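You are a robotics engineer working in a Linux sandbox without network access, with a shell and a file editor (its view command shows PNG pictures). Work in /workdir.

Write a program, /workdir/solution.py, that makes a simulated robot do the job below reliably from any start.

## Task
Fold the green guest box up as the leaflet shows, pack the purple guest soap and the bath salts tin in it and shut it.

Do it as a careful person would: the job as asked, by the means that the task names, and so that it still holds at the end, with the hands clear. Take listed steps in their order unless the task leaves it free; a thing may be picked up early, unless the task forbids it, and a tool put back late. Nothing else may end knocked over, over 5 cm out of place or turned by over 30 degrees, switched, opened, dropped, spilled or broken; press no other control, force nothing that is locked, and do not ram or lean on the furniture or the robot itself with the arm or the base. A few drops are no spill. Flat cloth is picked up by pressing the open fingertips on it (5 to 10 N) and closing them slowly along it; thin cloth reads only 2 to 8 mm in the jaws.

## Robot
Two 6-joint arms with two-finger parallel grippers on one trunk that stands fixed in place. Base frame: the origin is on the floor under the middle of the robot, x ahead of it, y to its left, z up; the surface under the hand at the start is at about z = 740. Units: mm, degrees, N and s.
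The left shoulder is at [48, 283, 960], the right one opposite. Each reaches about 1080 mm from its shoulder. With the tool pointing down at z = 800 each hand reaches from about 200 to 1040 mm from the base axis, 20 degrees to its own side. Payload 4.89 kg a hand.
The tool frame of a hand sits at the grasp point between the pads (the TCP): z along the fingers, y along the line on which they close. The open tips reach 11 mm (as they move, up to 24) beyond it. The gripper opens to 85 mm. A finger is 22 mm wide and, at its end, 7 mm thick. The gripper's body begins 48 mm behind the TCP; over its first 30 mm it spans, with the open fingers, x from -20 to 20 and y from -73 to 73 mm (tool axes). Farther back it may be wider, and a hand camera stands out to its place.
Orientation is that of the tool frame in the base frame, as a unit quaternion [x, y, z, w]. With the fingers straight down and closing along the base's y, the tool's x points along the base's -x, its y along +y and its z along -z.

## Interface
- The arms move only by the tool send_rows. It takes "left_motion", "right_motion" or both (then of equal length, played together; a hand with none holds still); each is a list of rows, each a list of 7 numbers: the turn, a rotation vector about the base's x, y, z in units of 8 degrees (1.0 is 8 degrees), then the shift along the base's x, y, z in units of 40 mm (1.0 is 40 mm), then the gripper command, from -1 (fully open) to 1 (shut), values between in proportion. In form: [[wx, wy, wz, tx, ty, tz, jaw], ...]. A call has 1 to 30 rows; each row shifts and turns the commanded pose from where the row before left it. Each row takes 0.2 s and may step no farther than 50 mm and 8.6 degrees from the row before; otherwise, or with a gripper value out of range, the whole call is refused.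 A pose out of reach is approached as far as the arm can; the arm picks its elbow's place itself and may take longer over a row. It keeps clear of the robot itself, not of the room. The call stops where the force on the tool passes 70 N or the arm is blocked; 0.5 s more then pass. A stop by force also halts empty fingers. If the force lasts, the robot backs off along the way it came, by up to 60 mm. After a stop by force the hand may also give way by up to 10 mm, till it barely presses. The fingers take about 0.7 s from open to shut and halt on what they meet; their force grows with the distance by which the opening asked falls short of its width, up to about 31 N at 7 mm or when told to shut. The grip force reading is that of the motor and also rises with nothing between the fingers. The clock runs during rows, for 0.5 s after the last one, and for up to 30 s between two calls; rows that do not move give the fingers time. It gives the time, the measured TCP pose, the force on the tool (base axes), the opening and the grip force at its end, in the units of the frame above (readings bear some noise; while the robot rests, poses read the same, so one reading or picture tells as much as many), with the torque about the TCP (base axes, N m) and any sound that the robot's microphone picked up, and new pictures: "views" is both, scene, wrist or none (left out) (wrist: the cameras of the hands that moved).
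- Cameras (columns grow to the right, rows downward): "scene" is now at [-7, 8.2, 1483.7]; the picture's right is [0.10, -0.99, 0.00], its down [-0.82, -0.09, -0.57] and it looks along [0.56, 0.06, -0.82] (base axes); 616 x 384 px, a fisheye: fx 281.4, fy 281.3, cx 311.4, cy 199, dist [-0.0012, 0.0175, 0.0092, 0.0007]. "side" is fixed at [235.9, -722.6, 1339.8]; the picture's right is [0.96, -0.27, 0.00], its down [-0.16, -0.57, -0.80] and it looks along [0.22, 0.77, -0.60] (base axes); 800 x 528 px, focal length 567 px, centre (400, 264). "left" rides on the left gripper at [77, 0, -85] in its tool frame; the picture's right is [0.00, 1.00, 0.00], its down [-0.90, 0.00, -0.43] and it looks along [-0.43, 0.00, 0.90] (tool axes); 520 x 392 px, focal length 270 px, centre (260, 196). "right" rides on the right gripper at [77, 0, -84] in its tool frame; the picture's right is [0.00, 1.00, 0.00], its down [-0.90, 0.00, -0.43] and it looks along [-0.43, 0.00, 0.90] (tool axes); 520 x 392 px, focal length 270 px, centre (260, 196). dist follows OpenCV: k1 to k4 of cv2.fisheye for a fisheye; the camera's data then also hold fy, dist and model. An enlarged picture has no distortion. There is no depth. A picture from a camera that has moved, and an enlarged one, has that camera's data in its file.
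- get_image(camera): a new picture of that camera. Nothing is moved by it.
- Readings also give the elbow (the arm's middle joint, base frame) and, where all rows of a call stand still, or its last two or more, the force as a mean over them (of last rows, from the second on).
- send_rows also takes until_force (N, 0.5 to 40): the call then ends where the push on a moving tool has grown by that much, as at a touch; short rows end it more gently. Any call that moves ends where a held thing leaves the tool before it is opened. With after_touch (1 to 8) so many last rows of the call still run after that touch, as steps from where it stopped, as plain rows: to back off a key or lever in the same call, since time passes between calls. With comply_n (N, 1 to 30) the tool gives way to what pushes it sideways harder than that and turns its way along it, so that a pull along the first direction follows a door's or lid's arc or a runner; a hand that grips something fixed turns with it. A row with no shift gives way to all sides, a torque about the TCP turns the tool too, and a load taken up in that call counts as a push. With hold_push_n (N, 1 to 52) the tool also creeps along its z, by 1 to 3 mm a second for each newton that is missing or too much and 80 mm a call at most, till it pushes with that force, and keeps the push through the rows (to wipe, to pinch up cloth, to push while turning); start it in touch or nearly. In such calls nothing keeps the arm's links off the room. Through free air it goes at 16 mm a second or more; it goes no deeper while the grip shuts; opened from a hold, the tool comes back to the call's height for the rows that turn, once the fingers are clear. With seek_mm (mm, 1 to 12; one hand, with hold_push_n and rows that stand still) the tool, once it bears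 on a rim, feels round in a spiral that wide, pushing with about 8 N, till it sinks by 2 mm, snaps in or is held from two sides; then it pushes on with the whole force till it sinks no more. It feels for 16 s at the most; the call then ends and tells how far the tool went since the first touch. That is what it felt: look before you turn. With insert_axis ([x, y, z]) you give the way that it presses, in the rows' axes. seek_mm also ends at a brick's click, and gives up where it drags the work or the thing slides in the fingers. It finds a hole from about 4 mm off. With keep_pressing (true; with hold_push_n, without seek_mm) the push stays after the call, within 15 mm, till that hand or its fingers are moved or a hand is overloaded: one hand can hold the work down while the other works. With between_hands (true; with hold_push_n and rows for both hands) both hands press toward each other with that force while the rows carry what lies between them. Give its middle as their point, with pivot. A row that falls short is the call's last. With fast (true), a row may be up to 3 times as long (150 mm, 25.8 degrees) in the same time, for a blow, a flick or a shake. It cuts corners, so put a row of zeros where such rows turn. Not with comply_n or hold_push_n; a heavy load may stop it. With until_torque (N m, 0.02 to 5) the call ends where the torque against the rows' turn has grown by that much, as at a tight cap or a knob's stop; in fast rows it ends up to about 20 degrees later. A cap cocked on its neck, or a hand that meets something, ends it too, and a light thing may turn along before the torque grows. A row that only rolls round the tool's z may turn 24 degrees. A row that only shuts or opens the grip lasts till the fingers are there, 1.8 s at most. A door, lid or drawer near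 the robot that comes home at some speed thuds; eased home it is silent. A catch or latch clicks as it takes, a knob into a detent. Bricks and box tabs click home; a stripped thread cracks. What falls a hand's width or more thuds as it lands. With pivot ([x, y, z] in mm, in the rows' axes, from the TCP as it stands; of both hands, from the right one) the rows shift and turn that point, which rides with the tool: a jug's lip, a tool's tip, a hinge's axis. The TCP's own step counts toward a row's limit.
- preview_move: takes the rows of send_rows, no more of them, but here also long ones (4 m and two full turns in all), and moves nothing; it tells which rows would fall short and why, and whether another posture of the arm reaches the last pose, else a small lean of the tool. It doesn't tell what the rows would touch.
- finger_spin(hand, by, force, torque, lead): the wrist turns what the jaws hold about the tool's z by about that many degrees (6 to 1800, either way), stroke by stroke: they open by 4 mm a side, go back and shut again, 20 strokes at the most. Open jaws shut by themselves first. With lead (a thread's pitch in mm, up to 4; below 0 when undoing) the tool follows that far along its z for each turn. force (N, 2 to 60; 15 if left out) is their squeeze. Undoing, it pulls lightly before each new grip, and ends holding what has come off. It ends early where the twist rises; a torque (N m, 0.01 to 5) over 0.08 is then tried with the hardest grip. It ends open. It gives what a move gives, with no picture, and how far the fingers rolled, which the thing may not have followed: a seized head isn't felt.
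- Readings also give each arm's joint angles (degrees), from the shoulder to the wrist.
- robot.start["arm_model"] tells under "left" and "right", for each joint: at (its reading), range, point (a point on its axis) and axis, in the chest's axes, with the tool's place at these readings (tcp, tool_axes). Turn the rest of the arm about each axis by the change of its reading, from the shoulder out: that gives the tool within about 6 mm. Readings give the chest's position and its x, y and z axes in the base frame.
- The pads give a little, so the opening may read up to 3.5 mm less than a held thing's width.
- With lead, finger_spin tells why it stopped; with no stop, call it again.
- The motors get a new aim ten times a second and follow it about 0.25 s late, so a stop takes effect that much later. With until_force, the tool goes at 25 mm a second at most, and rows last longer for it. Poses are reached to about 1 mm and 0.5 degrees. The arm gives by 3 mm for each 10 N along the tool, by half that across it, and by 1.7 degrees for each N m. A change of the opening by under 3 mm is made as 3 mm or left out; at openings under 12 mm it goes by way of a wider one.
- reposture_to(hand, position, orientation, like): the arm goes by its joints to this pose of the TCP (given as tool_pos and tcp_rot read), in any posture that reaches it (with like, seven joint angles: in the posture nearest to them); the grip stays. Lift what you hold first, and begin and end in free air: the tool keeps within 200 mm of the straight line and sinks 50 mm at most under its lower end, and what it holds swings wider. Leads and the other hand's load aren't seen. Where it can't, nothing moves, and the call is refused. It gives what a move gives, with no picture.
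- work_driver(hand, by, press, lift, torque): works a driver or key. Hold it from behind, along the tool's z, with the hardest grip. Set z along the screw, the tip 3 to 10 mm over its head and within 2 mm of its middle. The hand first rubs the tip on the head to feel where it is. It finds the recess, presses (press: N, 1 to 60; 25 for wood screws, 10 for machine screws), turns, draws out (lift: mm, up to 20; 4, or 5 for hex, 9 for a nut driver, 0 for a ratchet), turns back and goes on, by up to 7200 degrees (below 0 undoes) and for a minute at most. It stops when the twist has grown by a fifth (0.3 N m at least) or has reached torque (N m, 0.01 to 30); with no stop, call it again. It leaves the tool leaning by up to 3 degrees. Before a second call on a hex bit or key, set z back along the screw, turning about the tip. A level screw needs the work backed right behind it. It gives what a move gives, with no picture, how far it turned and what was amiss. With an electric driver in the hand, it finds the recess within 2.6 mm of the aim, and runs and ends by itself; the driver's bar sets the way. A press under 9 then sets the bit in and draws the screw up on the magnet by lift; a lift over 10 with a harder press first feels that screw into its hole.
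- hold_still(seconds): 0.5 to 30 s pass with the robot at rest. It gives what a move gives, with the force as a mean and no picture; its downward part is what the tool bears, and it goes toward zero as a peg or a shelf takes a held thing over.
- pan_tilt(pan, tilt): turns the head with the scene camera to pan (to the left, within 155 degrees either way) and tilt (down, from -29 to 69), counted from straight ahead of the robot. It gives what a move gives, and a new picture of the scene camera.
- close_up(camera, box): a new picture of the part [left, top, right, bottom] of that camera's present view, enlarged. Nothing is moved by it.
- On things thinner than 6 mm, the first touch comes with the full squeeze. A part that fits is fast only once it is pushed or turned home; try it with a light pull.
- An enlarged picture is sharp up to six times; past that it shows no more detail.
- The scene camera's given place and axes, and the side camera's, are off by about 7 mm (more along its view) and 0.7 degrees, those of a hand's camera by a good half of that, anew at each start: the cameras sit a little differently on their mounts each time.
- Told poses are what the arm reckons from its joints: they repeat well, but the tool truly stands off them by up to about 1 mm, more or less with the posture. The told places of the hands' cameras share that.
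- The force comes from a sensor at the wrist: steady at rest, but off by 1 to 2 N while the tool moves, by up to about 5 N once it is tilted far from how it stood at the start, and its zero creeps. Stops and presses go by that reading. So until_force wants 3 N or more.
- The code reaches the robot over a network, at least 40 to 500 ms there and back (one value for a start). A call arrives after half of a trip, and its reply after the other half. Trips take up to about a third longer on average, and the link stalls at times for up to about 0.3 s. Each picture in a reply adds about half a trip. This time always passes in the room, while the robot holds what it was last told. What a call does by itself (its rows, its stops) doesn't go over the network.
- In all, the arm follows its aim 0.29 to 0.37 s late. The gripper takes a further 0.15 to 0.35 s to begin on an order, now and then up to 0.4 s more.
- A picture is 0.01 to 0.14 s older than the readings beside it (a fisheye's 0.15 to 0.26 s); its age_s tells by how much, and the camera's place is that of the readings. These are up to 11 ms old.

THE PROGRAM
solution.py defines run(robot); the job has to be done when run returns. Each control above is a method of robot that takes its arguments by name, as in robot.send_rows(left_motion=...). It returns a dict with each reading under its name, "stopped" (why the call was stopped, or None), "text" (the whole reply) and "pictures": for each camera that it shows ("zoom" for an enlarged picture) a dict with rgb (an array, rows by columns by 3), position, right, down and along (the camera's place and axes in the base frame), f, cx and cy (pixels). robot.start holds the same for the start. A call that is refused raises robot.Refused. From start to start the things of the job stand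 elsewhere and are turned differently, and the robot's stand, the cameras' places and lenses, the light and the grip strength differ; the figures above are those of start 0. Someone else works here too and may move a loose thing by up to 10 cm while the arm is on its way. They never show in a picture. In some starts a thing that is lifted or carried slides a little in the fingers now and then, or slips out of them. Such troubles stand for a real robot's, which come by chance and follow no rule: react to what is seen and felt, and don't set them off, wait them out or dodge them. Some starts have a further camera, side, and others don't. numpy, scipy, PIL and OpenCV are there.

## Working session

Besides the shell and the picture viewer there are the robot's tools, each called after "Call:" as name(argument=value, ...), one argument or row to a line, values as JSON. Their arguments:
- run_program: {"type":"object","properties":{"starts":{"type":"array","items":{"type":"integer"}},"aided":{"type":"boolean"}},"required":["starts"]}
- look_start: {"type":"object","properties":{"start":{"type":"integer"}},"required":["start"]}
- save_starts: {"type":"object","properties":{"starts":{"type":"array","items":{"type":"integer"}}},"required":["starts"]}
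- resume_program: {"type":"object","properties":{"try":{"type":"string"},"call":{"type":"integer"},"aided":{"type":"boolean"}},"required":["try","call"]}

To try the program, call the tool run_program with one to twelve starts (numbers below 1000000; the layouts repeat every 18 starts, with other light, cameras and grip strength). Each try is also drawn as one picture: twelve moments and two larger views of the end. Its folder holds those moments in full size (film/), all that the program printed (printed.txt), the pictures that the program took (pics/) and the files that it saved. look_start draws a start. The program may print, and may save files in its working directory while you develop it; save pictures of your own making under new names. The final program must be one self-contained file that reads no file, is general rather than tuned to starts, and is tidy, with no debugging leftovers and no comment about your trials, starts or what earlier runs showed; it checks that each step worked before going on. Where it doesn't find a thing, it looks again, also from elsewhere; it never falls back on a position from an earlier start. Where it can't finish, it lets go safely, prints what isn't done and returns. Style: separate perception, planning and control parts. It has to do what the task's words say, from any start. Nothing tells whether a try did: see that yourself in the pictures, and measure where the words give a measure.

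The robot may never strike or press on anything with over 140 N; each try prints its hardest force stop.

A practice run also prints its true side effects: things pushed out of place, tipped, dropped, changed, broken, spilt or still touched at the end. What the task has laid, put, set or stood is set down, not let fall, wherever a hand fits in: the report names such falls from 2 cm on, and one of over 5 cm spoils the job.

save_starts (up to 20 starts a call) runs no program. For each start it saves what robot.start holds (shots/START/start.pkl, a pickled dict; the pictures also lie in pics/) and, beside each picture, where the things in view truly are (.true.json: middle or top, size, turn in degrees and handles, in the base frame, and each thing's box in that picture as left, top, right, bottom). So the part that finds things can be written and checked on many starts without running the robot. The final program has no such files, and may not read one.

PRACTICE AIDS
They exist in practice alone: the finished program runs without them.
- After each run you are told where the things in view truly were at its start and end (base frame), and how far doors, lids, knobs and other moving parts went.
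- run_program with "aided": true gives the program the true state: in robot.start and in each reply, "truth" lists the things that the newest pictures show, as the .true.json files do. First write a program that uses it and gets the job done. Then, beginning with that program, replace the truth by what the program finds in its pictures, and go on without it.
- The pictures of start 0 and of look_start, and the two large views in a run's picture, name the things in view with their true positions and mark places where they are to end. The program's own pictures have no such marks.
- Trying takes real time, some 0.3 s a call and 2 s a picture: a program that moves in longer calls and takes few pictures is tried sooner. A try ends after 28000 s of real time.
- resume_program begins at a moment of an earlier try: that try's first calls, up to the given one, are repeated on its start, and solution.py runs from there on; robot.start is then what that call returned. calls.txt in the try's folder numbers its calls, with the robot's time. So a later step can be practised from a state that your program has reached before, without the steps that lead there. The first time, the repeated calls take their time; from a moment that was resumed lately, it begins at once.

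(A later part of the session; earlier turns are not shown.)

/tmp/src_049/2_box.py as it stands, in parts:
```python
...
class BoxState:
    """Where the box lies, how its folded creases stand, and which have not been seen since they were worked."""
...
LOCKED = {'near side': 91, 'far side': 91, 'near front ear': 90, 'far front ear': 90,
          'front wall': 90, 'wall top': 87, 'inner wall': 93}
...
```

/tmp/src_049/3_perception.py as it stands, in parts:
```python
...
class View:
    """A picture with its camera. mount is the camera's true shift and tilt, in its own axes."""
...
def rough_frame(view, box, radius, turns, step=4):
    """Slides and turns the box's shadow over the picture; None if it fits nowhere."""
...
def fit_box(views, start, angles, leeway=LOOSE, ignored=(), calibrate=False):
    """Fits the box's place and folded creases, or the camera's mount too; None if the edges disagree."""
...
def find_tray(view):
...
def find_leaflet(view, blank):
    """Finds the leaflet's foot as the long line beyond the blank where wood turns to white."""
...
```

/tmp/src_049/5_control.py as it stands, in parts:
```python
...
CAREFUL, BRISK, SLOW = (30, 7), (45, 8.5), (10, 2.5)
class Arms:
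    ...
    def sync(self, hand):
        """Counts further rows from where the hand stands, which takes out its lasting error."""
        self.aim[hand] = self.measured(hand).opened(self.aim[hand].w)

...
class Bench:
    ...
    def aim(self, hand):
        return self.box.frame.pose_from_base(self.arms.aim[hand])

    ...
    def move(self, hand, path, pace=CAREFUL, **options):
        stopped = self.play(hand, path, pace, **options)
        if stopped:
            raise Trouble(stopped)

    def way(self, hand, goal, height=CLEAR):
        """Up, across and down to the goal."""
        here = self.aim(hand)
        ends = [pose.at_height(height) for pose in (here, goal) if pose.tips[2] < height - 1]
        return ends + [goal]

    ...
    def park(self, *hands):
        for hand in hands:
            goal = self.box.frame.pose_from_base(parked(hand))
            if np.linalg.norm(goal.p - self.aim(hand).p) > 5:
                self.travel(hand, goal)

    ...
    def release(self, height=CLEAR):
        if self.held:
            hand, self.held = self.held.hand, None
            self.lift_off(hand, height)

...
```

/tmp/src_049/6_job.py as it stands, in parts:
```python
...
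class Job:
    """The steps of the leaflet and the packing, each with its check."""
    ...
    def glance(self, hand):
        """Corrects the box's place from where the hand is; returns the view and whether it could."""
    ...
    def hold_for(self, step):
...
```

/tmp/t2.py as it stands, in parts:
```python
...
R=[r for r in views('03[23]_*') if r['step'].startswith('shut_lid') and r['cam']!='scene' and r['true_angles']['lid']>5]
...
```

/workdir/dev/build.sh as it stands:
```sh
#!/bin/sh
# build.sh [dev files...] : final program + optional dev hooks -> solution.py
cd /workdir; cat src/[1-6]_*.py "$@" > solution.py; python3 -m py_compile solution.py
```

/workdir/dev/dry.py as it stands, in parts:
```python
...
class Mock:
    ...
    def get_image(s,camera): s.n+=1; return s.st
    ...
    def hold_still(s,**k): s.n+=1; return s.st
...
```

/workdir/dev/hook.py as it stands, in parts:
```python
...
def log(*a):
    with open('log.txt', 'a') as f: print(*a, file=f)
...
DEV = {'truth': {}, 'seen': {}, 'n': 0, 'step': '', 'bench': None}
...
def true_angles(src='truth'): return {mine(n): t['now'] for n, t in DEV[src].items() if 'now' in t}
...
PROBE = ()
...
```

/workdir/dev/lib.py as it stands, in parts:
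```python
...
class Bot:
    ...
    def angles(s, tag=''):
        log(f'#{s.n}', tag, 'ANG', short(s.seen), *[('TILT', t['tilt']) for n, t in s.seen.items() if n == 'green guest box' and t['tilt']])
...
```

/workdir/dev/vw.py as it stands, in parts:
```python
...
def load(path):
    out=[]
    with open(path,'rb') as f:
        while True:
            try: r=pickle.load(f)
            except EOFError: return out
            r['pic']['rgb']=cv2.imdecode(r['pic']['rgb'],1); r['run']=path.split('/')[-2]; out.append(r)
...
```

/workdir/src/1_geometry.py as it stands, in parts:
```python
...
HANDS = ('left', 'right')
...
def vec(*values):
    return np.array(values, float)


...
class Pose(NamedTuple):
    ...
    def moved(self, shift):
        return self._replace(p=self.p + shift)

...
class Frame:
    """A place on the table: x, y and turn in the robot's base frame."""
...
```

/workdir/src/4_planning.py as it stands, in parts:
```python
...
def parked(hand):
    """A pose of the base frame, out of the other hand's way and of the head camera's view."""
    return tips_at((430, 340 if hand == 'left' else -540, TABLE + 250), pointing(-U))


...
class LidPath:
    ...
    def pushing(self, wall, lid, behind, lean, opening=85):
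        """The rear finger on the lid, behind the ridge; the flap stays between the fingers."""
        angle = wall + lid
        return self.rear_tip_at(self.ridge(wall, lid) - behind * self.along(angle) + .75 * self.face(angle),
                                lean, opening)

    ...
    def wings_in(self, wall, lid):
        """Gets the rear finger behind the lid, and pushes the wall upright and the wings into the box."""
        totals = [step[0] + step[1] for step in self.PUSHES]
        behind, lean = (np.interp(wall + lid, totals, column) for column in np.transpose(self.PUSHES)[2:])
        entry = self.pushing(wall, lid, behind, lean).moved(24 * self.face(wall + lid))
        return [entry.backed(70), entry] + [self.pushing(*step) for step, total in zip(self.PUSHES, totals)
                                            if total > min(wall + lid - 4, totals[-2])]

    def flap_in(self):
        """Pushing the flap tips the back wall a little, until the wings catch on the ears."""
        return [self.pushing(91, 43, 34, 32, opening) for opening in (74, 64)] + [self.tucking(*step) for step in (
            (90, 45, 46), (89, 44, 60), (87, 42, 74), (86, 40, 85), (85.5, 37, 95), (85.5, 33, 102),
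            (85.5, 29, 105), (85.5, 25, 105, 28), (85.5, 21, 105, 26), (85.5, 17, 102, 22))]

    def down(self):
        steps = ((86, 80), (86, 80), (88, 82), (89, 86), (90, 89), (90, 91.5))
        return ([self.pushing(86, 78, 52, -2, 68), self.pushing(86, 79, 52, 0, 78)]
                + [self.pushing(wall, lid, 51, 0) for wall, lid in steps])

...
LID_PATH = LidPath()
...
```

Call:
run_program(
  starts=[100,101,102,103,104,105],
  aided=false,
)

```text
start 100: the program ran to its end; ended at 446 s after 220 calls; force stops 0; side effects: none; picture: runs/049_start100/film.png
truly, at the start (base frame, mm): green guest box middle [365.0, -28.0, 741.0], turned 165.0 degrees; purple guest soap middle [472.0, 342.0, 754.0], turned 154.0 degrees; green guest box inside top [365.0, -30.0, 742.0], turned 165.0 degrees; bath salts tin middle [426.0, 257.0, 754.0], turned 143.0 degrees; red soap tray middle [449.0, 299.0, 745.0], turned 151.0 degrees; guest box leaflet middle [676.0, -108.0, 873.0], turned -99.0 degrees; green guest box left side middle [470.0, -56.0, 741.0], turned to -0.0 degrees (shut 90.0, open 0.0); green guest box left back ear middle [447.0, -142.0, 741.0], turned to 0.0 degrees (shut 90.0, open 0.0); green guest box inner wall middle [403.0, 114.0, 741.0], turned to -0.0 degrees (shut 90.0, open 0.0); green guest box left front ear middle [492.0, 30.0, 741.0], turned to -0.0 degrees (shut 90.0, open 0.0); green guest box wall top middle [395.0, 86.0, 741.0], turned to -0.0 degrees (shut 90.0, open 0.0); green guest box left lid wing middle [414.0, -225.0, 741.0], turned to 0.0 degrees (shut 90.0, open 0.0); green guest box back wall middle [342.0, -115.0, 741.0], turned to -0.0 degrees (shut 90.0, open 0.0); green guest box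 front wall middle [388.0, 58.0, 741.0], turned to -0.0 degrees (shut 90.0, open 0.0); green guest box lid middle [320.0, -197.0, 741.0], turned to -0.0 degrees (shut 90.0, open 0.0); green guest box right front ear middle [284.0, 85.0, 741.0], turned to -0.0 degrees (shut 90.0, open 0.0)
truly, at the end (base frame, mm): green guest box middle [383.0, 8.0, 741.0], turned -177.0 degrees; purple guest soap middle [355.0, 3.0, 751.0], turned -177.0 degrees; green guest box inside top [383.0, 7.0, 742.0], turned -177.0 degrees; bath salts tin middle [424.0, 6.0, 752.0], turned 143.0 degrees; red soap tray middle [449.0, 299.0, 745.0], turned 151.0 degrees; green guest box wall top middle [380.0, 68.0, 795.0], turned to 90.6 degrees (shut 90.0, open 0.0); green guest box left front ear middle [431.0, 70.0, 767.0], turned to 89.6 degrees (shut 90.0, open 0.0); green guest box front wall middle [380.0, 70.0, 768.0], turned to 89.5 degrees (shut 90.0, open 0.0); green guest box inner wall middle [381.0, 65.0, 768.0], turned to 88.6 degrees (shut 90.0, open 0.0); green guest box lid flap middle [381.0, 62.0, 768.0], turned to 85.8 degrees (shut 90.0, open 0.0); green guest box right front ear middle [329.0, 65.0, 767.0], turned to 89.6 degrees (shut 90.0, open 0.0); green guest box lid middle [384.0, 3.0, 793.0], turned to 94.0 degrees (shut 90.0, open 0.0); green guest box left lid wing middle [459.0, 9.0, 773.0], turned to 94.9 degrees (shut 90.0, open 0.0); green guest box left side middle [464.0, 12.0, 768.0], turned to 91.3 degrees (shut 90.0, open 0.0); green guest box right lid wing middle [308.0, 1.0, 773.0], turned to 94.9 degrees (shut 90.0, open 0.0); green guest box right side middle [303.0, 4.0, 768.0], turned to 91.3 degrees (shut 90.0, open 0.0)
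truly, parts that move: green guest box left side turns from 90 (shut) to 0 (open) degrees: -0 at the start, -0 to 91.6 on the way, 91.3 at the end; green guest box left back ear turns from 90 (shut) to 0 (open) degrees: 0 at the start, -0.2 to 104.2 on the way, 89.7 at the end; green guest box inner wall turns from 90 (shut) to 0 (open) degrees: -0 at the start, -0 to 132.4 on the way, 88.6 at the end; green guest box left front ear turns from 90 (shut) to 0 (open) degrees: -0 at the start, -0.2 to 90.1 on the way, 89.6 at the end; green guest box wall top turns from 90 (shut) to 0 (open) degrees: -0 at the start, -0 to 91.7 on the way, 90.6 at the end; green guest box left lid wing turns from 90 (shut) to 0 (open) degrees: 0 at the start, 0 to 95.5 on the way, 94.9 at the end; green guest box back wall turns from 90 (shut) to 0 (open) degrees: -0 at the start, -0.1 to 87.9 on the way, 87.9 at the end; green guest box front wall turns from 90 (shut) to 0 (open) degrees: -0 at the start, -0 to 90.5 on the way, 89.5 at the end
The box is folded, packed and shut.

start 101: the program ran to its end; ended at 443 s after 219 calls; force stops 0; side effects: none; picture: runs/049_start101/film.png
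truly, at the start (base frame, mm): green guest box middle [429.0, -29.0, 741.0], turned 153.0 degrees; purple guest soap middle [479.0, 272.0, 754.0], turned 81.0 degrees; green guest box inside top [429.0, -30.0, 742.0], turned 153.0 degrees; bath salts tin middle [385.0, 292.0, 754.0], turned 70.0 degrees; guest box leaflet middle [742.0, -35.0, 873.0], turned -86.0 degrees; green guest box left side middle [526.0, -78.0, 741.0], turned to -0.0 degrees (shut 90.0, open 0.0); green guest box left back ear middle [486.0, -156.0, 741.0], turned to 0.0 degrees (shut 90.0, open 0.0); green guest box left front ear middle [566.0, 2.0, 741.0], turned to -0.0 degrees (shut 90.0, open 0.0); red soap tray middle [432.0, 282.0, 745.0], turned 78.0 degrees; green guest box back wall middle [389.0, -109.0, 741.0], turned to -0.0 degrees (shut 90.0, open 0.0); green guest box front wall middle [470.0, 51.0, 741.0], turned to -0.0 degrees (shut 90.0, open 0.0); green guest box left lid wing middle [437.0, -232.0, 741.0], turned to 0.0 degrees (shut 90.0, open 0.0); green guest box wall top middle [483.0, 77.0, 741.0], turned to -0.0 degrees (shut 90.0, open 0.0); green guest box inner wall middle [496.0, 103.0, 741.0], turned to -0.0 degrees (shut 90.0, open 0.0); green guest box lid middle [351.0, -185.0, 741.0], turned to -0.0 degrees (shut 90.0, open 0.0); green guest box right side middle [333.0, 20.0, 741.0], turned to -0.0 degrees (shut 90.0, open 0.0)
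truly, at the end (base frame, mm): green guest box middle [443.0, -33.0, 741.0], turned 176.0 degrees; purple guest soap middle [416.0, -33.0, 751.0], turned -5.0 degrees; green guest box inside top [443.0, -34.0, 742.0], turned 176.0 degrees; bath salts tin middle [483.0, -39.0, 752.0], turned 69.0 degrees; red soap tray middle [432.0, 282.0, 745.0], turned 78.0 degrees; green guest box wall top middle [448.0, 27.0, 795.0], turned to 89.7 degrees (shut 90.0, open 0.0); green guest box front wall middle [448.0, 30.0, 768.0], turned to 89.5 degrees (shut 90.0, open 0.0); green guest box right front ear middle [397.0, 31.0, 767.0], turned to 89.6 degrees (shut 90.0, open 0.0); green guest box inner wall middle [448.0, 25.0, 768.0], turned to 89.5 degrees (shut 90.0, open 0.0); green guest box lid flap middle [447.0, 21.0, 769.0], turned to 86.2 degrees (shut 90.0, open 0.0); green guest box left front ear middle [499.0, 23.0, 767.0], turned to 89.6 degrees (shut 90.0, open 0.0); green guest box lid middle [443.0, -38.0, 793.0], turned to 93.7 degrees (shut 90.0, open 0.0); green guest box right lid wing middle [368.0, -30.0, 773.0], turned to 94.8 degrees (shut 90.0, open 0.0); green guest box right side middle [363.0, -26.0, 768.0], turned to 91.3 degrees (shut 90.0, open 0.0)
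truly, parts that move: green guest box left side turns from 90 (shut) to 0 (open) degrees: -0 at the start, -0 to 91.6 on the way, 91.3 at the end; green guest box left back ear turns from 90 (shut) to 0 (open) degrees: 0 at the start, -0.2 to 103.7 on the way, 89.8 at the end; green guest box left front ear turns from 90 (shut) to 0 (open) degrees: -0 at the start, -0.2 to 162.6 on the way, 89.6 at the end; green guest box back wall turns from 90 (shut) to 0 (open) degrees: -0 at the start, -0.1 to 87.9 on the way, 87.9 at the end; green guest box front wall turns from 90 (shut) to 0 (open) degrees: -0 at the start, -0 to 90.5 on the way, 89.5 at the end; green guest box left lid wing turns from 90 (shut) to 0 (open) degrees: 0 at the start, 0 to 95.6 on the way, 94.9 at the end; green guest box wall top turns from 90 (shut) to 0 (open) degrees: -0 at the start, -0 to 90.9 on the way, 89.7 at the end; green guest box inner wall turns from 90 (shut) to 0 (open) degrees: -0 at the start, -0 to 132.8 on the way, 89.5 at the end
The box is folded, packed and shut.

start 102: the program ran to its end; ended at 511 s after 258 calls; force stops 0; side effects: none; picture: runs/049_start102/film.png
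truly, at the start (base frame, mm): green guest box middle [346.0, -151.0, 741.0], turned 175.0 degrees; purple guest soap middle [497.0, 175.0, 754.0], turned 109.0 degrees; green guest box inside top [346.0, -152.0, 742.0], turned 175.0 degrees; bath salts tin middle [405.0, 148.0, 754.0], turned 98.0 degrees; guest box leaflet middle [669.0, -200.0, 873.0], turned -94.0 degrees; green guest box left side middle [453.0, -159.0, 741.0], turned to -0.0 degrees (shut 90.0, open 0.0); green guest box left back ear middle [446.0, -248.0, 741.0], turned to 0.0 degrees (shut 90.0, open 0.0); green guest box left front ear middle [460.0, -71.0, 741.0], turned to -0.0 degrees (shut 90.0, open 0.0); green guest box left lid wing middle [429.0, -336.0, 741.0], turned to 0.0 degrees (shut 90.0, open 0.0); green guest box back wall middle [339.0, -240.0, 741.0], turned to -0.0 degrees (shut 90.0, open 0.0); green guest box front wall middle [353.0, -62.0, 741.0], turned to -0.0 degrees (shut 90.0, open 0.0); green guest box lid middle [332.0, -325.0, 741.0], turned to -0.0 degrees (shut 90.0, open 0.0); green guest box wall top middle [355.0, -32.0, 741.0], turned to -0.0 degrees (shut 90.0, open 0.0); red soap tray middle [451.0, 161.0, 745.0], turned 106.0 degrees; green guest box inner wall middle [357.0, -4.0, 741.0], turned to -0.0 degrees (shut 90.0, open 0.0); green guest box lid flap middle [325.0, -406.0, 741.0], turned to -0.0 degrees (shut 90.0, open 0.0)
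truly, at the end (base frame, mm): green guest box middle [387.0, -34.0, 741.0], turned -176.0 degrees; purple guest soap middle [360.0, -39.0, 751.0], turned -176.0 degrees; green guest box inside top [387.0, -35.0, 742.0], turned -176.0 degrees; bath salts tin middle [429.0, -33.0, 752.0], turned 103.0 degrees; red soap tray middle [451.0, 161.0, 745.0], turned 106.0 degrees; green guest box wall top middle [382.0, 26.0, 795.0], turned to 90.2 degrees (shut 90.0, open 0.0); green guest box left front ear middle [433.0, 29.0, 767.0], turned to 89.6 degrees (shut 90.0, open 0.0); green guest box front wall middle [382.0, 28.0, 768.0], turned to 89.5 degrees (shut 90.0, open 0.0); green guest box inner wall middle [383.0, 23.0, 768.0], turned to 89.0 degrees (shut 90.0, open 0.0); green guest box lid flap middle [383.0, 20.0, 768.0], turned to 85.7 degrees (shut 90.0, open 0.0); green guest box right front ear middle [331.0, 22.0, 767.0], turned to 89.6 degrees (shut 90.0, open 0.0); green guest box lid middle [387.0, -39.0, 793.0], turned to 94.1 degrees (shut 90.0, open 0.0); green guest box left lid wing middle [462.0, -32.0, 773.0], turned to 94.8 degrees (shut 90.0, open 0.0); green guest box left side middle [467.0, -28.0, 768.0], turned to 91.3 degrees (shut 90.0, open 0.0)
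truly, parts that move: green guest box left side turns from 90 (shut) to 0 (open) degrees: -0 at the start, -0 to 91.6 on the way, 91.3 at the end; green guest box left back ear turns from 90 (shut) to 0 (open) degrees: 0 at the start, -0.2 to 102 on the way, 91 at the end; green guest box left front ear turns from 90 (shut) to 0 (open) degrees: -0 at the start, -0.2 to 90.1 on the way, 89.6 at the end; green guest box left lid wing turns from 90 (shut) to 0 (open) degrees: 0 at the start, 0 to 95.5 on the way, 94.8 at the end; green guest box back wall turns from 90 (shut) to 0 (open) degrees: -0 at the start, -0.1 to 87.9 on the way, 87.9 at the end; green guest box front wall turns from 90 (shut) to 0 (open) degrees: -0 at the start, -0 to 90.6 on the way, 89.5 at the end; green guest box lid turns from 90 (shut) to 0 (open) degrees: -0 at the start, -0.2 to 94.2 on the way, 94.1 at the end; green guest box wall top turns from 90 (shut) to 0 (open) degrees: -0 at the start, -0 to 91.6 on the way, 90.2 at the end
The box is folded, packed and shut.

start 103: the program ran to its end; ended at 476 s after 241 calls; force stops 0; side effects: none; picture: runs/049_start103/film.png
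truly, at the start (base frame, mm): green guest box middle [401.0, -231.0, 741.0], turned 173.0 degrees; purple guest soap middle [523.0, 93.0, 754.0], turned 128.0 degrees; green guest box inside top [401.0, -232.0, 742.0], turned 173.0 degrees; bath salts tin middle [443.0, 39.0, 754.0], turned 117.0 degrees; red soap tray middle [483.0, 66.0, 745.0], turned 124.0 degrees; green guest box left back ear middle [498.0, -332.0, 741.0], turned to 0.0 degrees (shut 90.0, open 0.0); guest box leaflet middle [726.0, -344.0, 873.0], turned -100.0 degrees; green guest box left side middle [509.0, -244.0, 741.0], turned to -0.0 degrees (shut 90.0, open 0.0); green guest box left lid wing middle [477.0, -419.0, 741.0], turned to 0.0 degrees (shut 90.0, open 0.0); green guest box back wall middle [391.0, -319.0, 741.0], turned to -0.0 degrees (shut 90.0, open 0.0); green guest box lid middle [380.0, -404.0, 741.0], turned to -0.0 degrees (shut 90.0, open 0.0); green guest box left front ear middle [519.0, -155.0, 741.0], turned to -0.0 degrees (shut 90.0, open 0.0); green guest box front wall middle [412.0, -142.0, 741.0], turned to -0.0 degrees (shut 90.0, open 0.0); green guest box lid flap middle [370.0, -485.0, 741.0], turned to -0.0 degrees (shut 90.0, open 0.0); green guest box right back ear middle [284.0, -306.0, 741.0], turned to 0.0 degrees (shut 90.0, open 0.0); green guest box wall top middle [416.0, -113.0, 741.0], turned to -0.0 degrees (shut 90.0, open 0.0)
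truly, at the end (base frame, mm): green guest box middle [397.0, -177.0, 741.0], turned -158.0 degrees; purple guest soap middle [372.0, -192.0, 751.0], turned -158.0 degrees; green guest box inside top [397.0, -179.0, 742.0], turned -158.0 degrees; bath salts tin middle [435.0, -166.0, 752.0], turned 116.0 degrees; green guest box right back ear middle [372.0, -253.0, 767.0], turned to 89.5 degrees (shut 90.0, open 0.0); red soap tray middle [483.0, 66.0, 745.0], turned 125.0 degrees; green guest box back wall middle [421.0, -236.0, 768.0], turned to 87.9 degrees (shut 90.0, open 0.0); guest box leaflet middle [726.0, -344.0, 873.0], turned -100.0 degrees; green guest box left back ear middle [467.0, -213.0, 767.0], turned to 89.7 degrees (shut 90.0, open 0.0); green guest box lid middle [399.0, -183.0, 793.0], turned to 93.8 degrees (shut 90.0, open 0.0); green guest box right lid wing middle [328.0, -209.0, 773.0], turned to 94.5 degrees (shut 90.0, open 0.0); green guest box right side middle [322.0, -208.0, 768.0], turned to 90.7 degrees (shut 90.0, open 0.0)
truly, parts that move: green guest box left back ear turns from 90 (shut) to 0 (open) degrees: 0 at the start, -0.2 to 106.1 on the way, 89.7 at the end; green guest box left side turns from 90 (shut) to 0 (open) degrees: -0 at the start, -0 to 91.6 on the way, 91.3 at the end; green guest box left lid wing turns from 90 (shut) to 0 (open) degrees: 0 at the start, 0 to 95.6 on the way, 94.9 at the end; green guest box back wall turns from 90 (shut) to 0 (open) degrees: -0 at the start, -0 to 87.9 on the way, 87.9 at the end; green guest box lid turns from 90 (shut) to 0 (open) degrees: -0 at the start, -0.3 to 93.8 on the way, 93.8 at the end; green guest box left front ear turns from 90 (shut) to 0 (open) degrees: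 -0 at the start, -0.2 to 163.3 on the way, 89.6 at the end; green guest box front wall turns from 90 (shut) to 0 (open) degrees: -0 at the start, -0 to 90.5 on the way, 89.5 at the end; green guest box lid flap turns from 90 (shut) to 0 (open) degrees: -0 at the start, -0 to 99.8 on the way, 86.1 at the end
The box is folded, packed and shut.

start 104: the program ran to its end; ended at 468 s after 209 calls; force stops 0; side effects: none; picture: runs/049_start104/film.png
truly, at the start (base frame, mm): green guest box middle [391.0, -32.0, 741.0], turned 179.0 degrees; purple guest soap middle [337.0, 328.0, 754.0], turned -126.0 degrees; green guest box inside top [391.0, -33.0, 742.0], turned 179.0 degrees; bath salts tin middle [412.0, 267.0, 754.0], turned -137.0 degrees; guest box leaflet middle [687.0, -75.0, 873.0], turned -81.0 degrees; green guest box left side middle [500.0, -34.0, 741.0], turned to -0.0 degrees (shut 90.0, open 0.0); green guest box left back ear middle [497.0, -123.0, 741.0], turned to 0.0 degrees (shut 90.0, open 0.0); green guest box left front ear middle [501.0, 55.0, 741.0], turned to -0.0 degrees (shut 90.0, open 0.0); green guest box left lid wing middle [485.0, -212.0, 741.0], turned to 0.0 degrees (shut 90.0, open 0.0); red soap tray middle [374.0, 298.0, 745.0], turned -129.0 degrees; green guest box back wall middle [389.0, -121.0, 741.0], turned to -0.0 degrees (shut 90.0, open 0.0); green guest box front wall middle [394.0, 57.0, 741.0], turned to -0.0 degrees (shut 90.0, open 0.0); green guest box lid middle [388.0, -207.0, 741.0], turned to -0.0 degrees (shut 90.0, open 0.0); green guest box wall top middle [394.0, 87.0, 741.0], turned to -0.0 degrees (shut 90.0, open 0.0); green guest box inner wall middle [395.0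, 116.0, 741.0], turned to -0.0 degrees (shut 90.0, open 0.0); green guest box lid flap middle [386.0, -288.0, 741.0], turned to -0.0 degrees (shut 90.0, open 0.0)
truly, at the end (base frame, mm): green guest box middle [401.0, -16.0, 741.0], turned 180.0 degrees; purple guest soap middle [373.0, -18.0, 751.0], turned 180.0 degrees; green guest box inside top [401.0, -17.0, 742.0], turned 180.0 degrees; bath salts tin middle [440.0, -18.0, 752.0], turned -138.0 degrees; red soap tray middle [374.0, 298.0, 745.0], turned -129.0 degrees; green guest box wall top middle [401.0, 44.0, 795.0], turned to 90.2 degrees (shut 90.0, open 0.0); green guest box front wall middle [401.0, 47.0, 768.0], turned to 89.5 degrees (shut 90.0, open 0.0); green guest box left front ear middle [452.0, 44.0, 767.0], turned to 89.6 degrees (shut 90.0, open 0.0); green guest box inner wall middle [401.0, 41.0, 768.0], turned to 89.0 degrees (shut 90.0, open 0.0); green guest box lid flap middle [401.0, 38.0, 769.0], turned to 86.5 degrees (shut 90.0, open 0.0); green guest box right front ear middle [350.0, 44.0, 767.0], turned to 89.6 degrees (shut 90.0, open 0.0); green guest box lid middle [401.0, -21.0, 794.0], turned to 93.4 degrees (shut 90.0, open 0.0); green guest box left lid wing middle [476.0, -19.0, 773.0], turned to 95.2 degrees (shut 90.0, open 0.0); green guest box left side middle [481.0, -16.0, 768.0], turned to 91.3 degrees (shut 90.0, open 0.0); green guest box right lid wing middle [325.0, -18.0, 773.0], turned to 95.0 degrees (shut 90.0, open 0.0); green guest box right side middle [320.0, -16.0, 768.0], turned to 91.3 degrees (shut 90.0, open 0.0)
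truly, parts that move: green guest box left side turns from 90 (shut) to 0 (open) degrees: -0 at the start, -0 to 91.6 on the way, 91.3 at the end; green guest box left back ear turns from 90 (shut) to 0 (open) degrees: 0 at the start, -0.2 to 172 on the way, 90.1 at the end; green guest box left front ear turns from 90 (shut) to 0 (open) degrees: -0 at the start, -0.2 to 90.1 on the way, 89.6 at the end; green guest box left lid wing turns from 90 (shut) to 0 (open) degrees: 0 at the start, 0 to 95.5 on the way, 95.2 at the end; green guest box back wall turns from 90 (shut) to 0 (open) degrees: -0 at the start, -0.1 to 87.9 on the way, 87.9 at the end; green guest box front wall turns from 90 (shut) to 0 (open) degrees: -0 at the start, -0 to 90.5 on the way, 89.5 at the end; green guest box lid turns from 90 (shut) to 0 (open) degrees: -0 at the start, -0.2 to 93.5 on the way, 93.4 at the end; green guest box wall top turns from 90 (shut) to 0 (open) degrees: -0 at the start, -0 to 91.5 on the way, 90.2 at the end
The box is folded, packed and shut.

start 105: the program ran to its end; ended at 498 s after 234 calls; force stops 0; side effects: none; picture: runs/049_start105/film.png
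truly, at the start (base frame, mm): green guest box middle [400.0, -30.0, 741.0], turned -180.0 degrees; purple guest soap middle [318.0, 254.0, 754.0], turned -18.0 degrees; green guest box inside top [400.0, -31.0, 742.0], turned -180.0 degrees; bath salts tin middle [352.0, 343.0, 754.0], turned -29.0 degrees; guest box leaflet middle [688.0, -119.0, 873.0], turned -87.0 degrees; green guest box left side middle [508.0, -30.0, 741.0], turned to -0.0 degrees (shut 90.0, open 0.0); green guest box left front ear middle [508.0, 59.0, 741.0], turned to -0.0 degrees (shut 90.0, open 0.0); green guest box left back ear middle [508.0, -118.0, 741.0], turned to 0.0 degrees (shut 90.0, open 0.0); green guest box front wall middle [400.0, 59.0, 741.0], turned to -0.0 degrees (shut 90.0, open 0.0); green guest box wall top middle [400.0, 89.0, 741.0], turned to -0.0 degrees (shut 90.0, open 0.0); green guest box back wall middle [400.0, -119.0, 741.0], turned to -0.0 degrees (shut 90.0, open 0.0); green guest box inner wall middle [400.0, 118.0, 741.0], turned to -0.0 degrees (shut 90.0, open 0.0); green guest box left lid wing middle [498.0, -208.0, 741.0], turned to 0.0 degrees (shut 90.0, open 0.0); green guest box lid middle [400.0, -205.0, 741.0], turned to -0.0 degrees (shut 90.0, open 0.0); green guest box right side middle [292.0, -30.0, 741.0], turned to -0.0 degrees (shut 90.0, open 0.0); red soap tray middle [335.0, 298.0, 745.0], turned -21.0 degrees
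truly, at the end (base frame, mm): green guest box middle [407.0, -18.0, 741.0], turned -180.0 degrees; purple guest soap middle [378.0, -21.0, 751.0], turned 0.0 degrees; green guest box inside top [407.0, -19.0, 742.0], turned -180.0 degrees; bath salts tin middle [446.0, -23.0, 752.0], turned -29.0 degrees; red soap tray middle [335.0, 298.0, 745.0], turned -21.0 degrees; green guest box wall top middle [407.0, 42.0, 795.0], turned to 89.0 degrees (shut 90.0, open 0.0); green guest box lid flap middle [407.0, 36.0, 780.0], turned to 90.8 degrees (shut 90.0, open 0.0); green guest box front wall middle [407.0, 44.0, 768.0], turned to 89.5 degrees (shut 90.0, open 0.0); green guest box left front ear middle [458.0, 42.0, 767.0], turned to 89.6 degrees (shut 90.0, open 0.0); green guest box inner wall middle [407.0, 39.0, 768.0], turned to 90.3 degrees (shut 90.0, open 0.0); green guest box right front ear middle [356.0, 42.0, 767.0], turned to 89.6 degrees (shut 90.0, open 0.0); green guest box lid middle [407.0, -24.0, 799.0], turned to 88.5 degrees (shut 90.0, open 0.0); green guest box left lid wing middle [483.0, -19.0, 779.0], turned to 95.0 degrees (shut 90.0, open 0.0); green guest box left side middle [488.0, -18.0, 768.0], turned to 91.3 degrees (shut 90.0, open 0.0); green guest box right lid wing middle [331.0, -20.0, 779.0], turned to 95.1 degrees (shut 90.0, open 0.0); green guest box right side middle [327.0, -18.0, 768.0], turned to 91.3 degrees (shut 90.0, open 0.0)
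truly, parts that move: green guest box left side turns from 90 (shut) to 0 (open) degrees: -0 at the start, -0 to 91.6 on the way, 91.3 at the end; green guest box left front ear turns from 90 (shut) to 0 (open) degrees: -0 at the start, -0.3 to 162.8 on the way, 89.6 at the end; green guest box left back ear turns from 90 (shut) to 0 (open) degrees: 0 at the start, -0.3 to 103.9 on the way, 89.9 at the end; green guest box front wall turns from 90 (shut) to 0 (open) degrees: -0 at the start, -0 to 90.5 on the way, 89.5 at the end; green guest box wall top turns from 90 (shut) to 0 (open) degrees: -0 at the start, -0 to 90.1 on the way, 89 at the end; green guest box back wall turns from 90 (shut) to 0 (open) degrees: -0 at the start, -0 to 87.6 on the way, 87.6 at the end; green guest box inner wall turns from 90 (shut) to 0 (open) degrees: -0 at the start, -0 to 134 on the way, 90.3 at the end; green guest box left lid wing turns from 90 (shut) to 0 (open) degrees: 0 at the start, 0 to 95.5 on the way, 95 at the end
The box is folded, packed and shut.
```

```bash
cd /workdir; ls runs/049_start105 runs/049_start105/film; ls runs/049_start105/pics | tail -8; tail -14 runs/049_start105/calls.txt | cut -c1-200
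```

```text
runs/049_start105:
calls.txt
film
film.png
pics
printed.txt
solution.py

runs/049_start105/film:
00_0s.png
01_19s.png
02_42s.png
03_70s.png
04_94s.png
05_120s.png
06_153s.png
07_204s.png
08_257s.png
09_322s.png
10_407s.png
11_498s.png
258_left.json
258_left.png
260_left.json
260_left.png
264_right.json
264_right.png
275_right.json
275_right.png
221 468.5 s send_rows
222 471.3 s send_rows
223 471.5 s get_image
224 473.6 s send_rows
225 477.1 s send_rows
226 480.0 s send_rows
227 482.1 s send_rows
228 484.5 s send_rows
229 486.4 s send_rows
230 487.8 s send_rows
231 491.1 s send_rows
232 492.5 s send_rows
233 492.7 s get_image
234 498.3 s send_rows
```

View /workdir/runs/049_start105/film.png

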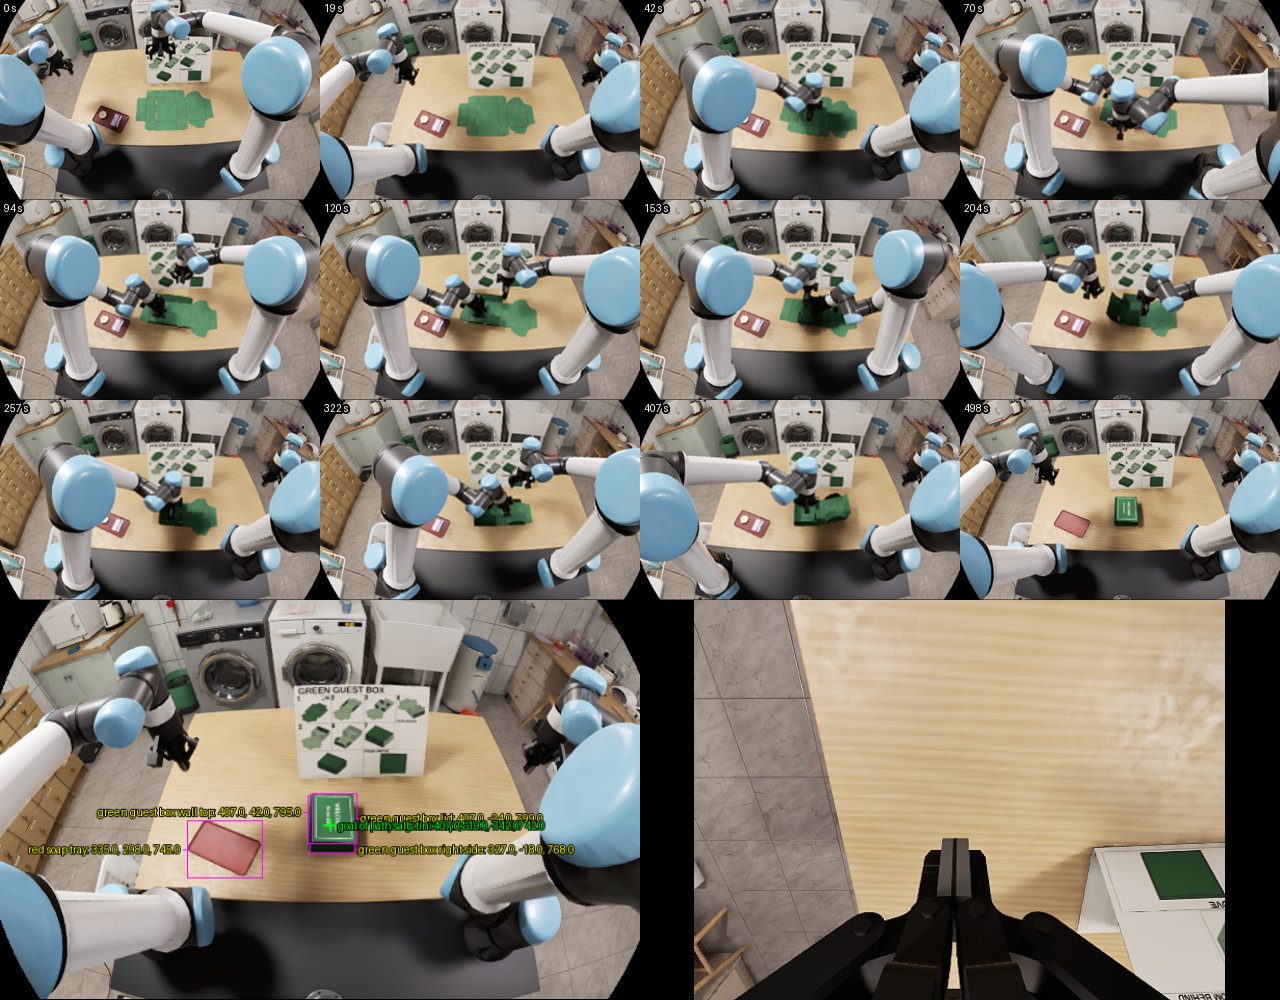

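```bash
cd /workdir; python3 - <<'EOF'
from PIL import Image
import glob
ims=[Image.open(sorted(glob.glob(f'runs/049_start{n}/pics/*_right.png'))[-1]).convert('RGB') for n in (105,104)]
W=sum(i.width for i in ims); o=Image.new('RGB',(W,ims[0].height)); x=0
for i in ims: o.paste(i,(x,0)); x+=i.width
o.resize((W*3//2,o.height*3//2),Image.LANCZOS).save('dev/a.png')
EOF
grep -H "RANGE lid" runs/0{39,40,41,42,43,47,48}*/log.txt | grep -v back | cut -c1-100
```

```text
runs/039_start20/log.txt:#219 RANGE lid 93 true 93.7 1.4s
runs/039_start22/log.txt:#238 RANGE lid 93 true 93.9 1.5s
runs/039_start36/log.txt:#212 RANGE lid 93 true 93.2 1.9s
runs/039_start49/log.txt:#245 RANGE lid 92 true 93.6 1.8s
runs/041_start23/log.txt:#233 RANGE lid 92 true 92.4 1.3s
runs/041_start27/log.txt:#237 RANGE lid 92 true 92.8 1.3s
runs/041_start28/log.txt:#220 RANGE lid 92 true 93.5 1.2s
runs/041_start29/log.txt:#223 RANGE lid 92 true 93.1 1.9s
runs/042_start30/log.txt:#254 RANGE lid 91 true 91.9 1.8s
runs/042_start32/log.txt:#213 RANGE lid 92 true 93.8 1.2s
runs/042_start33/log.txt:#219 RANGE lid 93 true 93.8 1.9s
runs/042_start34/log.txt:#248 RANGE lid 92 true 93.4 1.8s
runs/043_start21/log.txt:#268 RANGE lid 91 true 93.4 1.1s
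runs/043_start24/log.txt:#288 RANGE lid 91 true 91.9 1.7s
runs/043_start25/log.txt:#206 RANGE lid 92 true 93.0 1.1s
runs/043_start35/log.txt:#242 RANGE lid 92 true 93.6 1.5s
runs/043_start52/log.txt:#249 RANGE lid -1 true 93.7 1.1s
runs/043_start52/log.txt:#251 RANGE lid 92 true 93.7 1.1s
runs/047_start44/log.txt:#221 RANGE lid 92 true 93.8 1.3s
runs/048_start44/log.txt:#241 RANGE lid 92 true 94.1 1.2s
```

View /workdir/dev/a.png

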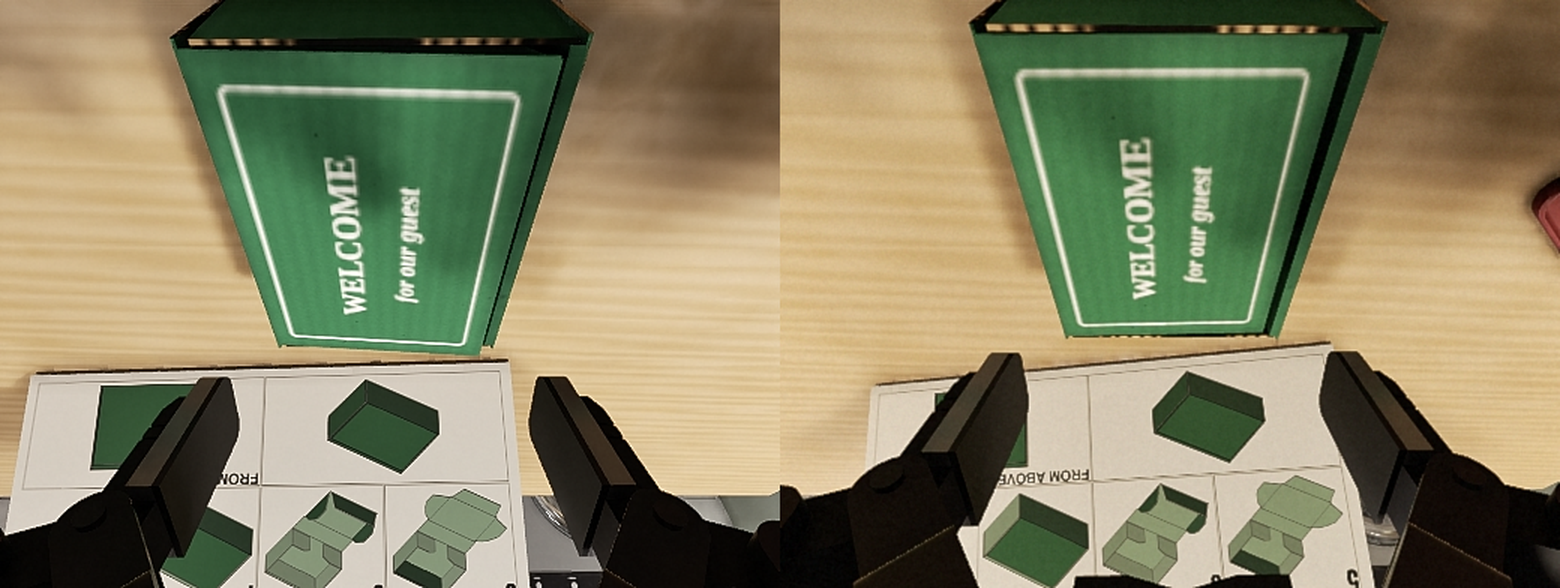

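```bash
cd /workdir
ls runs/049_start105/pics | grep png | head -14 | tr '\n' ' '; cat runs/049_start105/pics/$(ls runs/049_start105/pics | grep json | sed -n 8p) | head -c 600; echo; sed -n '1,22p' runs/049_start105/calls.txt | tr '\n' ';'; sed -n '212,220p' runs/049_start105/calls.txt; cat dev/vw.py | head -30
```

```text
000_left.png 000_right.png 000_scene.png 000_side.png 004_scene.png 006_right.png 009_right.png 011_right.png 015_left.png 018_left.png 020_left.png 023_left.png 032_left.png 034_left.png {"position": [393.1, -171.2, 1037.9], "right": [-1.0, 0.0064, -0.0029], "down": [0.0045, 0.9009, 0.4338], "along": [0.0055, 0.4338, -0.9009], "f": 270.2, "cx": 260.0, "cy": 196.0, "age_s": 0.074}
1 1.6 s send_rows;2 5.0 s send_rows;3 6.3 s pan_tilt;4 10.2 s send_rows;5 10.4 s get_image;6 12.2 s send_rows;7 12.4 s get_image;8 15.6 s send_rows;9 15.8 s get_image;10 19.4 s send_rows;11 22.6 s send_rows;12 22.8 s get_image;13 24.6 s send_rows;14 24.8 s get_image;15 27.9 s send_rows;16 28.2 s get_image;17 31.3 s send_rows;18 31.6 s get_image;19 33.2 s send_rows;20 35.5 s send_rows;21 36.5 s send_rows;22 37.6 s send_rows;212 454.4 s send_rows
213 456.5 s send_rows
214 459.1 s send_rows
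215 460.4 s send_rows
216 460.6 s get_image
217 461.4 s get_image
218 464.8 s send_rows
219 465.0 s get_image
220 466.8 s send_rows
"""helpers for offline work on views.pkl"""
import glob,pickle,sys,time,numpy as np
for f in sorted(glob.glob('/workdir/src/[1234]_*.py')): exec(open(f).read())
np.set_printoptions(precision=1,suppress=True,linewidth=220)
def load(path):
    out=[]
    with open(path,'rb') as f:
        while True:
            try: r=pickle.load(f)
            except EOFError: return out
            r['pic']['rgb']=cv2.imdecode(r['pic']['rgb'],1); r['run']=path.split('/')[-2]; out.append(r)
def views(pattern): return [r for p in sorted(glob.glob(f'/workdir/runs/{pattern}/views.pkl')) for r in load(p)]
def overlay(r,frame=None,angles=None,mount=None,scale=1,col=(255,0,255)):
    v=View(r['pic'],r['mount'] if mount is None else mount); im=cv2.resize(r['pic']['rgb'],None,fx=scale,fy=scale,interpolation=cv2.INTER_CUBIC)
    frame=frame or (r['true'] is not None and Frame(*r['true']))
    if frame and col:
        for p in box_shape(r['true_angles'] if angles is None else angles).values():
            px=(v.project(frame.to_base(p))+.5)*scale-.5
            cv2.polylines(im,[np.round(np.clip(px,-5e3,5e3)*16).astype(np.int32)],True,col,1,cv2.LINE_AA,4)
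    cv2.putText(im,f"{r['run'][4:]} #{r['n']} {r['cam']} {r['step']}",(4,14),0,.5,(255,255,0),1)
    return im
def sheet(ims,cols,path='/workdir/dev/a.png'):
    h,w=ims[0].shape[:2]; ims=[cv2.resize(i,(w,h)) for i in ims]; ims+=[np.zeros_like(ims[0])]*(-len(ims)%cols)
    cv2.imwrite(path,np.vstack([np.hstack(ims[i:i+cols]) for i in range(0,len(ims),cols)])[...,::-1])
def matches_img(r,frame,angles,mount,scale=2,reach=2.5):
    v=View(r['pic'],mount); m=EdgeMatches(v,frame,angles,reach); im=overlay(r,scale=scale,col=None)
    e=m.misses(frame,panel_moves(angles))
    for p,ee,w in zip(m.found,e,m.weights): cv2.circle(im,tuple(np.round((p+.5)*scale-.5).astype(int)),2,(255,0,0) if abs(ee)>1.3 else (0,255,255) if w==1 else (255,255,0),-1)
    cv2.putText(im,f'{len(e)}/{len(m.expected)}',(4,34),0,.5,(255,255,0),1)
    return im
```

```bash
cd /workdir; cat > dev/mkstate.py <<'EOF'
"""mkstate.py RUN CALL STEP x y yaw bw : a states.pkl for a clean run, with mounts fitted to its pictures"""
import sys,json,glob,pickle
exec(open('/workdir/dev/vw.py').read())
run,n,step=sys.argv[1],int(sys.argv[2]),sys.argv[3]; x,y,yaw,bw=map(float,sys.argv[4:8])
def pic(p):
    d=json.load(open(p[:-4]+'.json')); d={k:np.array(v) if isinstance(v,list) else v for k,v in d.items()}; d['rgb']=cv2.imread(p)[...,::-1]; return d
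mounts={}; org={}; box=BoxState(Frame(420,-80,0))
v=View(pic(sorted(glob.glob(f'/workdir/runs/{run}/pics/*_scene.png'))[1])); box.frame=rough_frame(v,box,300,range(-180,180,4)); tray=find_tray(v); leaf=find_leaflet(v,box.frame)
for h in ('right','left'):
    vs=[View(pic(p)) for p in sorted(glob.glob(f'/workdir/runs/{run}/pics/*_{h}.png'))[1:4]]
    s=fit_box(vs,rough_frame(vs[0],box,132,range(-32,33,4)),{},calibrate=True); mounts[h]=s.mount; org[h]=s.frame.origin; print(h,s.frame.place,s.mount)
an={**LOCKED,'near back ear':92,'far back ear':92,'near wing':97,'far wing':96,'flap':47,'back wall':bw,'lid':0}
P=parked('right')
pickle.dump(dict(n=n,step=step,place=vec(x,y,yaw),angles=an,unsure=set(),offset={'right':np.zeros(3),'left':org['right']-org['left']},mounts=mounts,clicks=2,aim={h:(P.p,P.R.as_quat(),56 if h=='left' else 0) for h in HANDS},held=[],
  obstacles=[(o.frame.place,*o[1:]) for o in (tray,leaf)],placer=(box.frame.place,150)),open(f'/workdir/runs/{run}/states.pkl','wb'))
EOF
python3 dev/mkstate.py 049_start105 217 'shut_lid ' 407 -18 0 25
cat > dev/x5.py <<'EOF'

def probe(job, tag):
    job.robot.get_image(camera='scene'); a = true_angles('seen')
    log(f"#{DEV['n']} t{DEV['clock']:.0f} PROBE {tag}", {k: a.get(k) for k in ('back wall', 'lid', 'flap', 'near wing', 'far wing', 'front wall', 'inner wall')})
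def experiment(self):
    bench, box, path = self.bench, self.box, LID_PATH
    for h in HANDS: bench.arms.sync(h)
    probe(self, 'start'); box.angles['back wall'] = true_angles().get('back wall', 25)
    self.hold_for('lid')
    push, tuck = path.wings_in(box.angles['back wall'], box.angles['lid']), path.flap_in()
    bench.move('right', bench.way('right', push[0], 220), BRISK)
    self.glance('right')
    for part in (push[:2], push[2:], tuck[:-3], tuck[-3:]): bench.move('right', part)
    probe(self, 'tucked')
    bench.move('right', path.down()); probe(self, 'down')
    bench.move('right', [bench.aim('right').moved(z * Z) for z in (3, 10, 30, 80)]); probe(self, 'up')
    bench.release(); bench.park('left'); probe(self, 'released')
    self.robot.hold_still(seconds=20); probe(self, '+20s')
    for lid, dwell in ((91.5, 1), (91.5, 30), (94, 1), (94, 30)):
        bench.move('right', [path.pushing(90, 80, 51, 0), path.pushing(90, 86, 51, 0)] + [path.pushing(90, lid, 51, 0)] * dwell); probe(self, f'pressed {lid} {dwell}')
        bench.move('right', [bench.aim('right').moved(z * Z) for z in (3, 10, 30, 80)]); probe(self, 'up')
        self.robot.hold_still(seconds=10); probe(self, '+10s')
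    self.robot.hold_still(seconds=30); probe(self, '+30s')
def steps(self): return [('x', partial(experiment, self))]
Job.attempt = lambda self, action: action()
EOF
python3 dev/resume.py 049_start105 217 dev/x5.py
```

```text
right [400.8 -30.3  -0. ] [ 1.7 -2.5  2.9  0.  -0.1  0.2]
left [400.5 -29.7  -0. ] [-1.8 -0.  -7.8 -0.2 -0.1 -0. ]
shut_lid  {'near side': 91, 'far side': 91, 'near front ear': 90, 'far front ear': 90, 'front wall': 90, 'wall top': 87, 'inner wall': 93, 'near back ear': 92, 'far back ear': 92, 'near wing': 97, 'far wing': 96, 'flap': 47, 'back wall': 25, 'lid': 0} set() []
```

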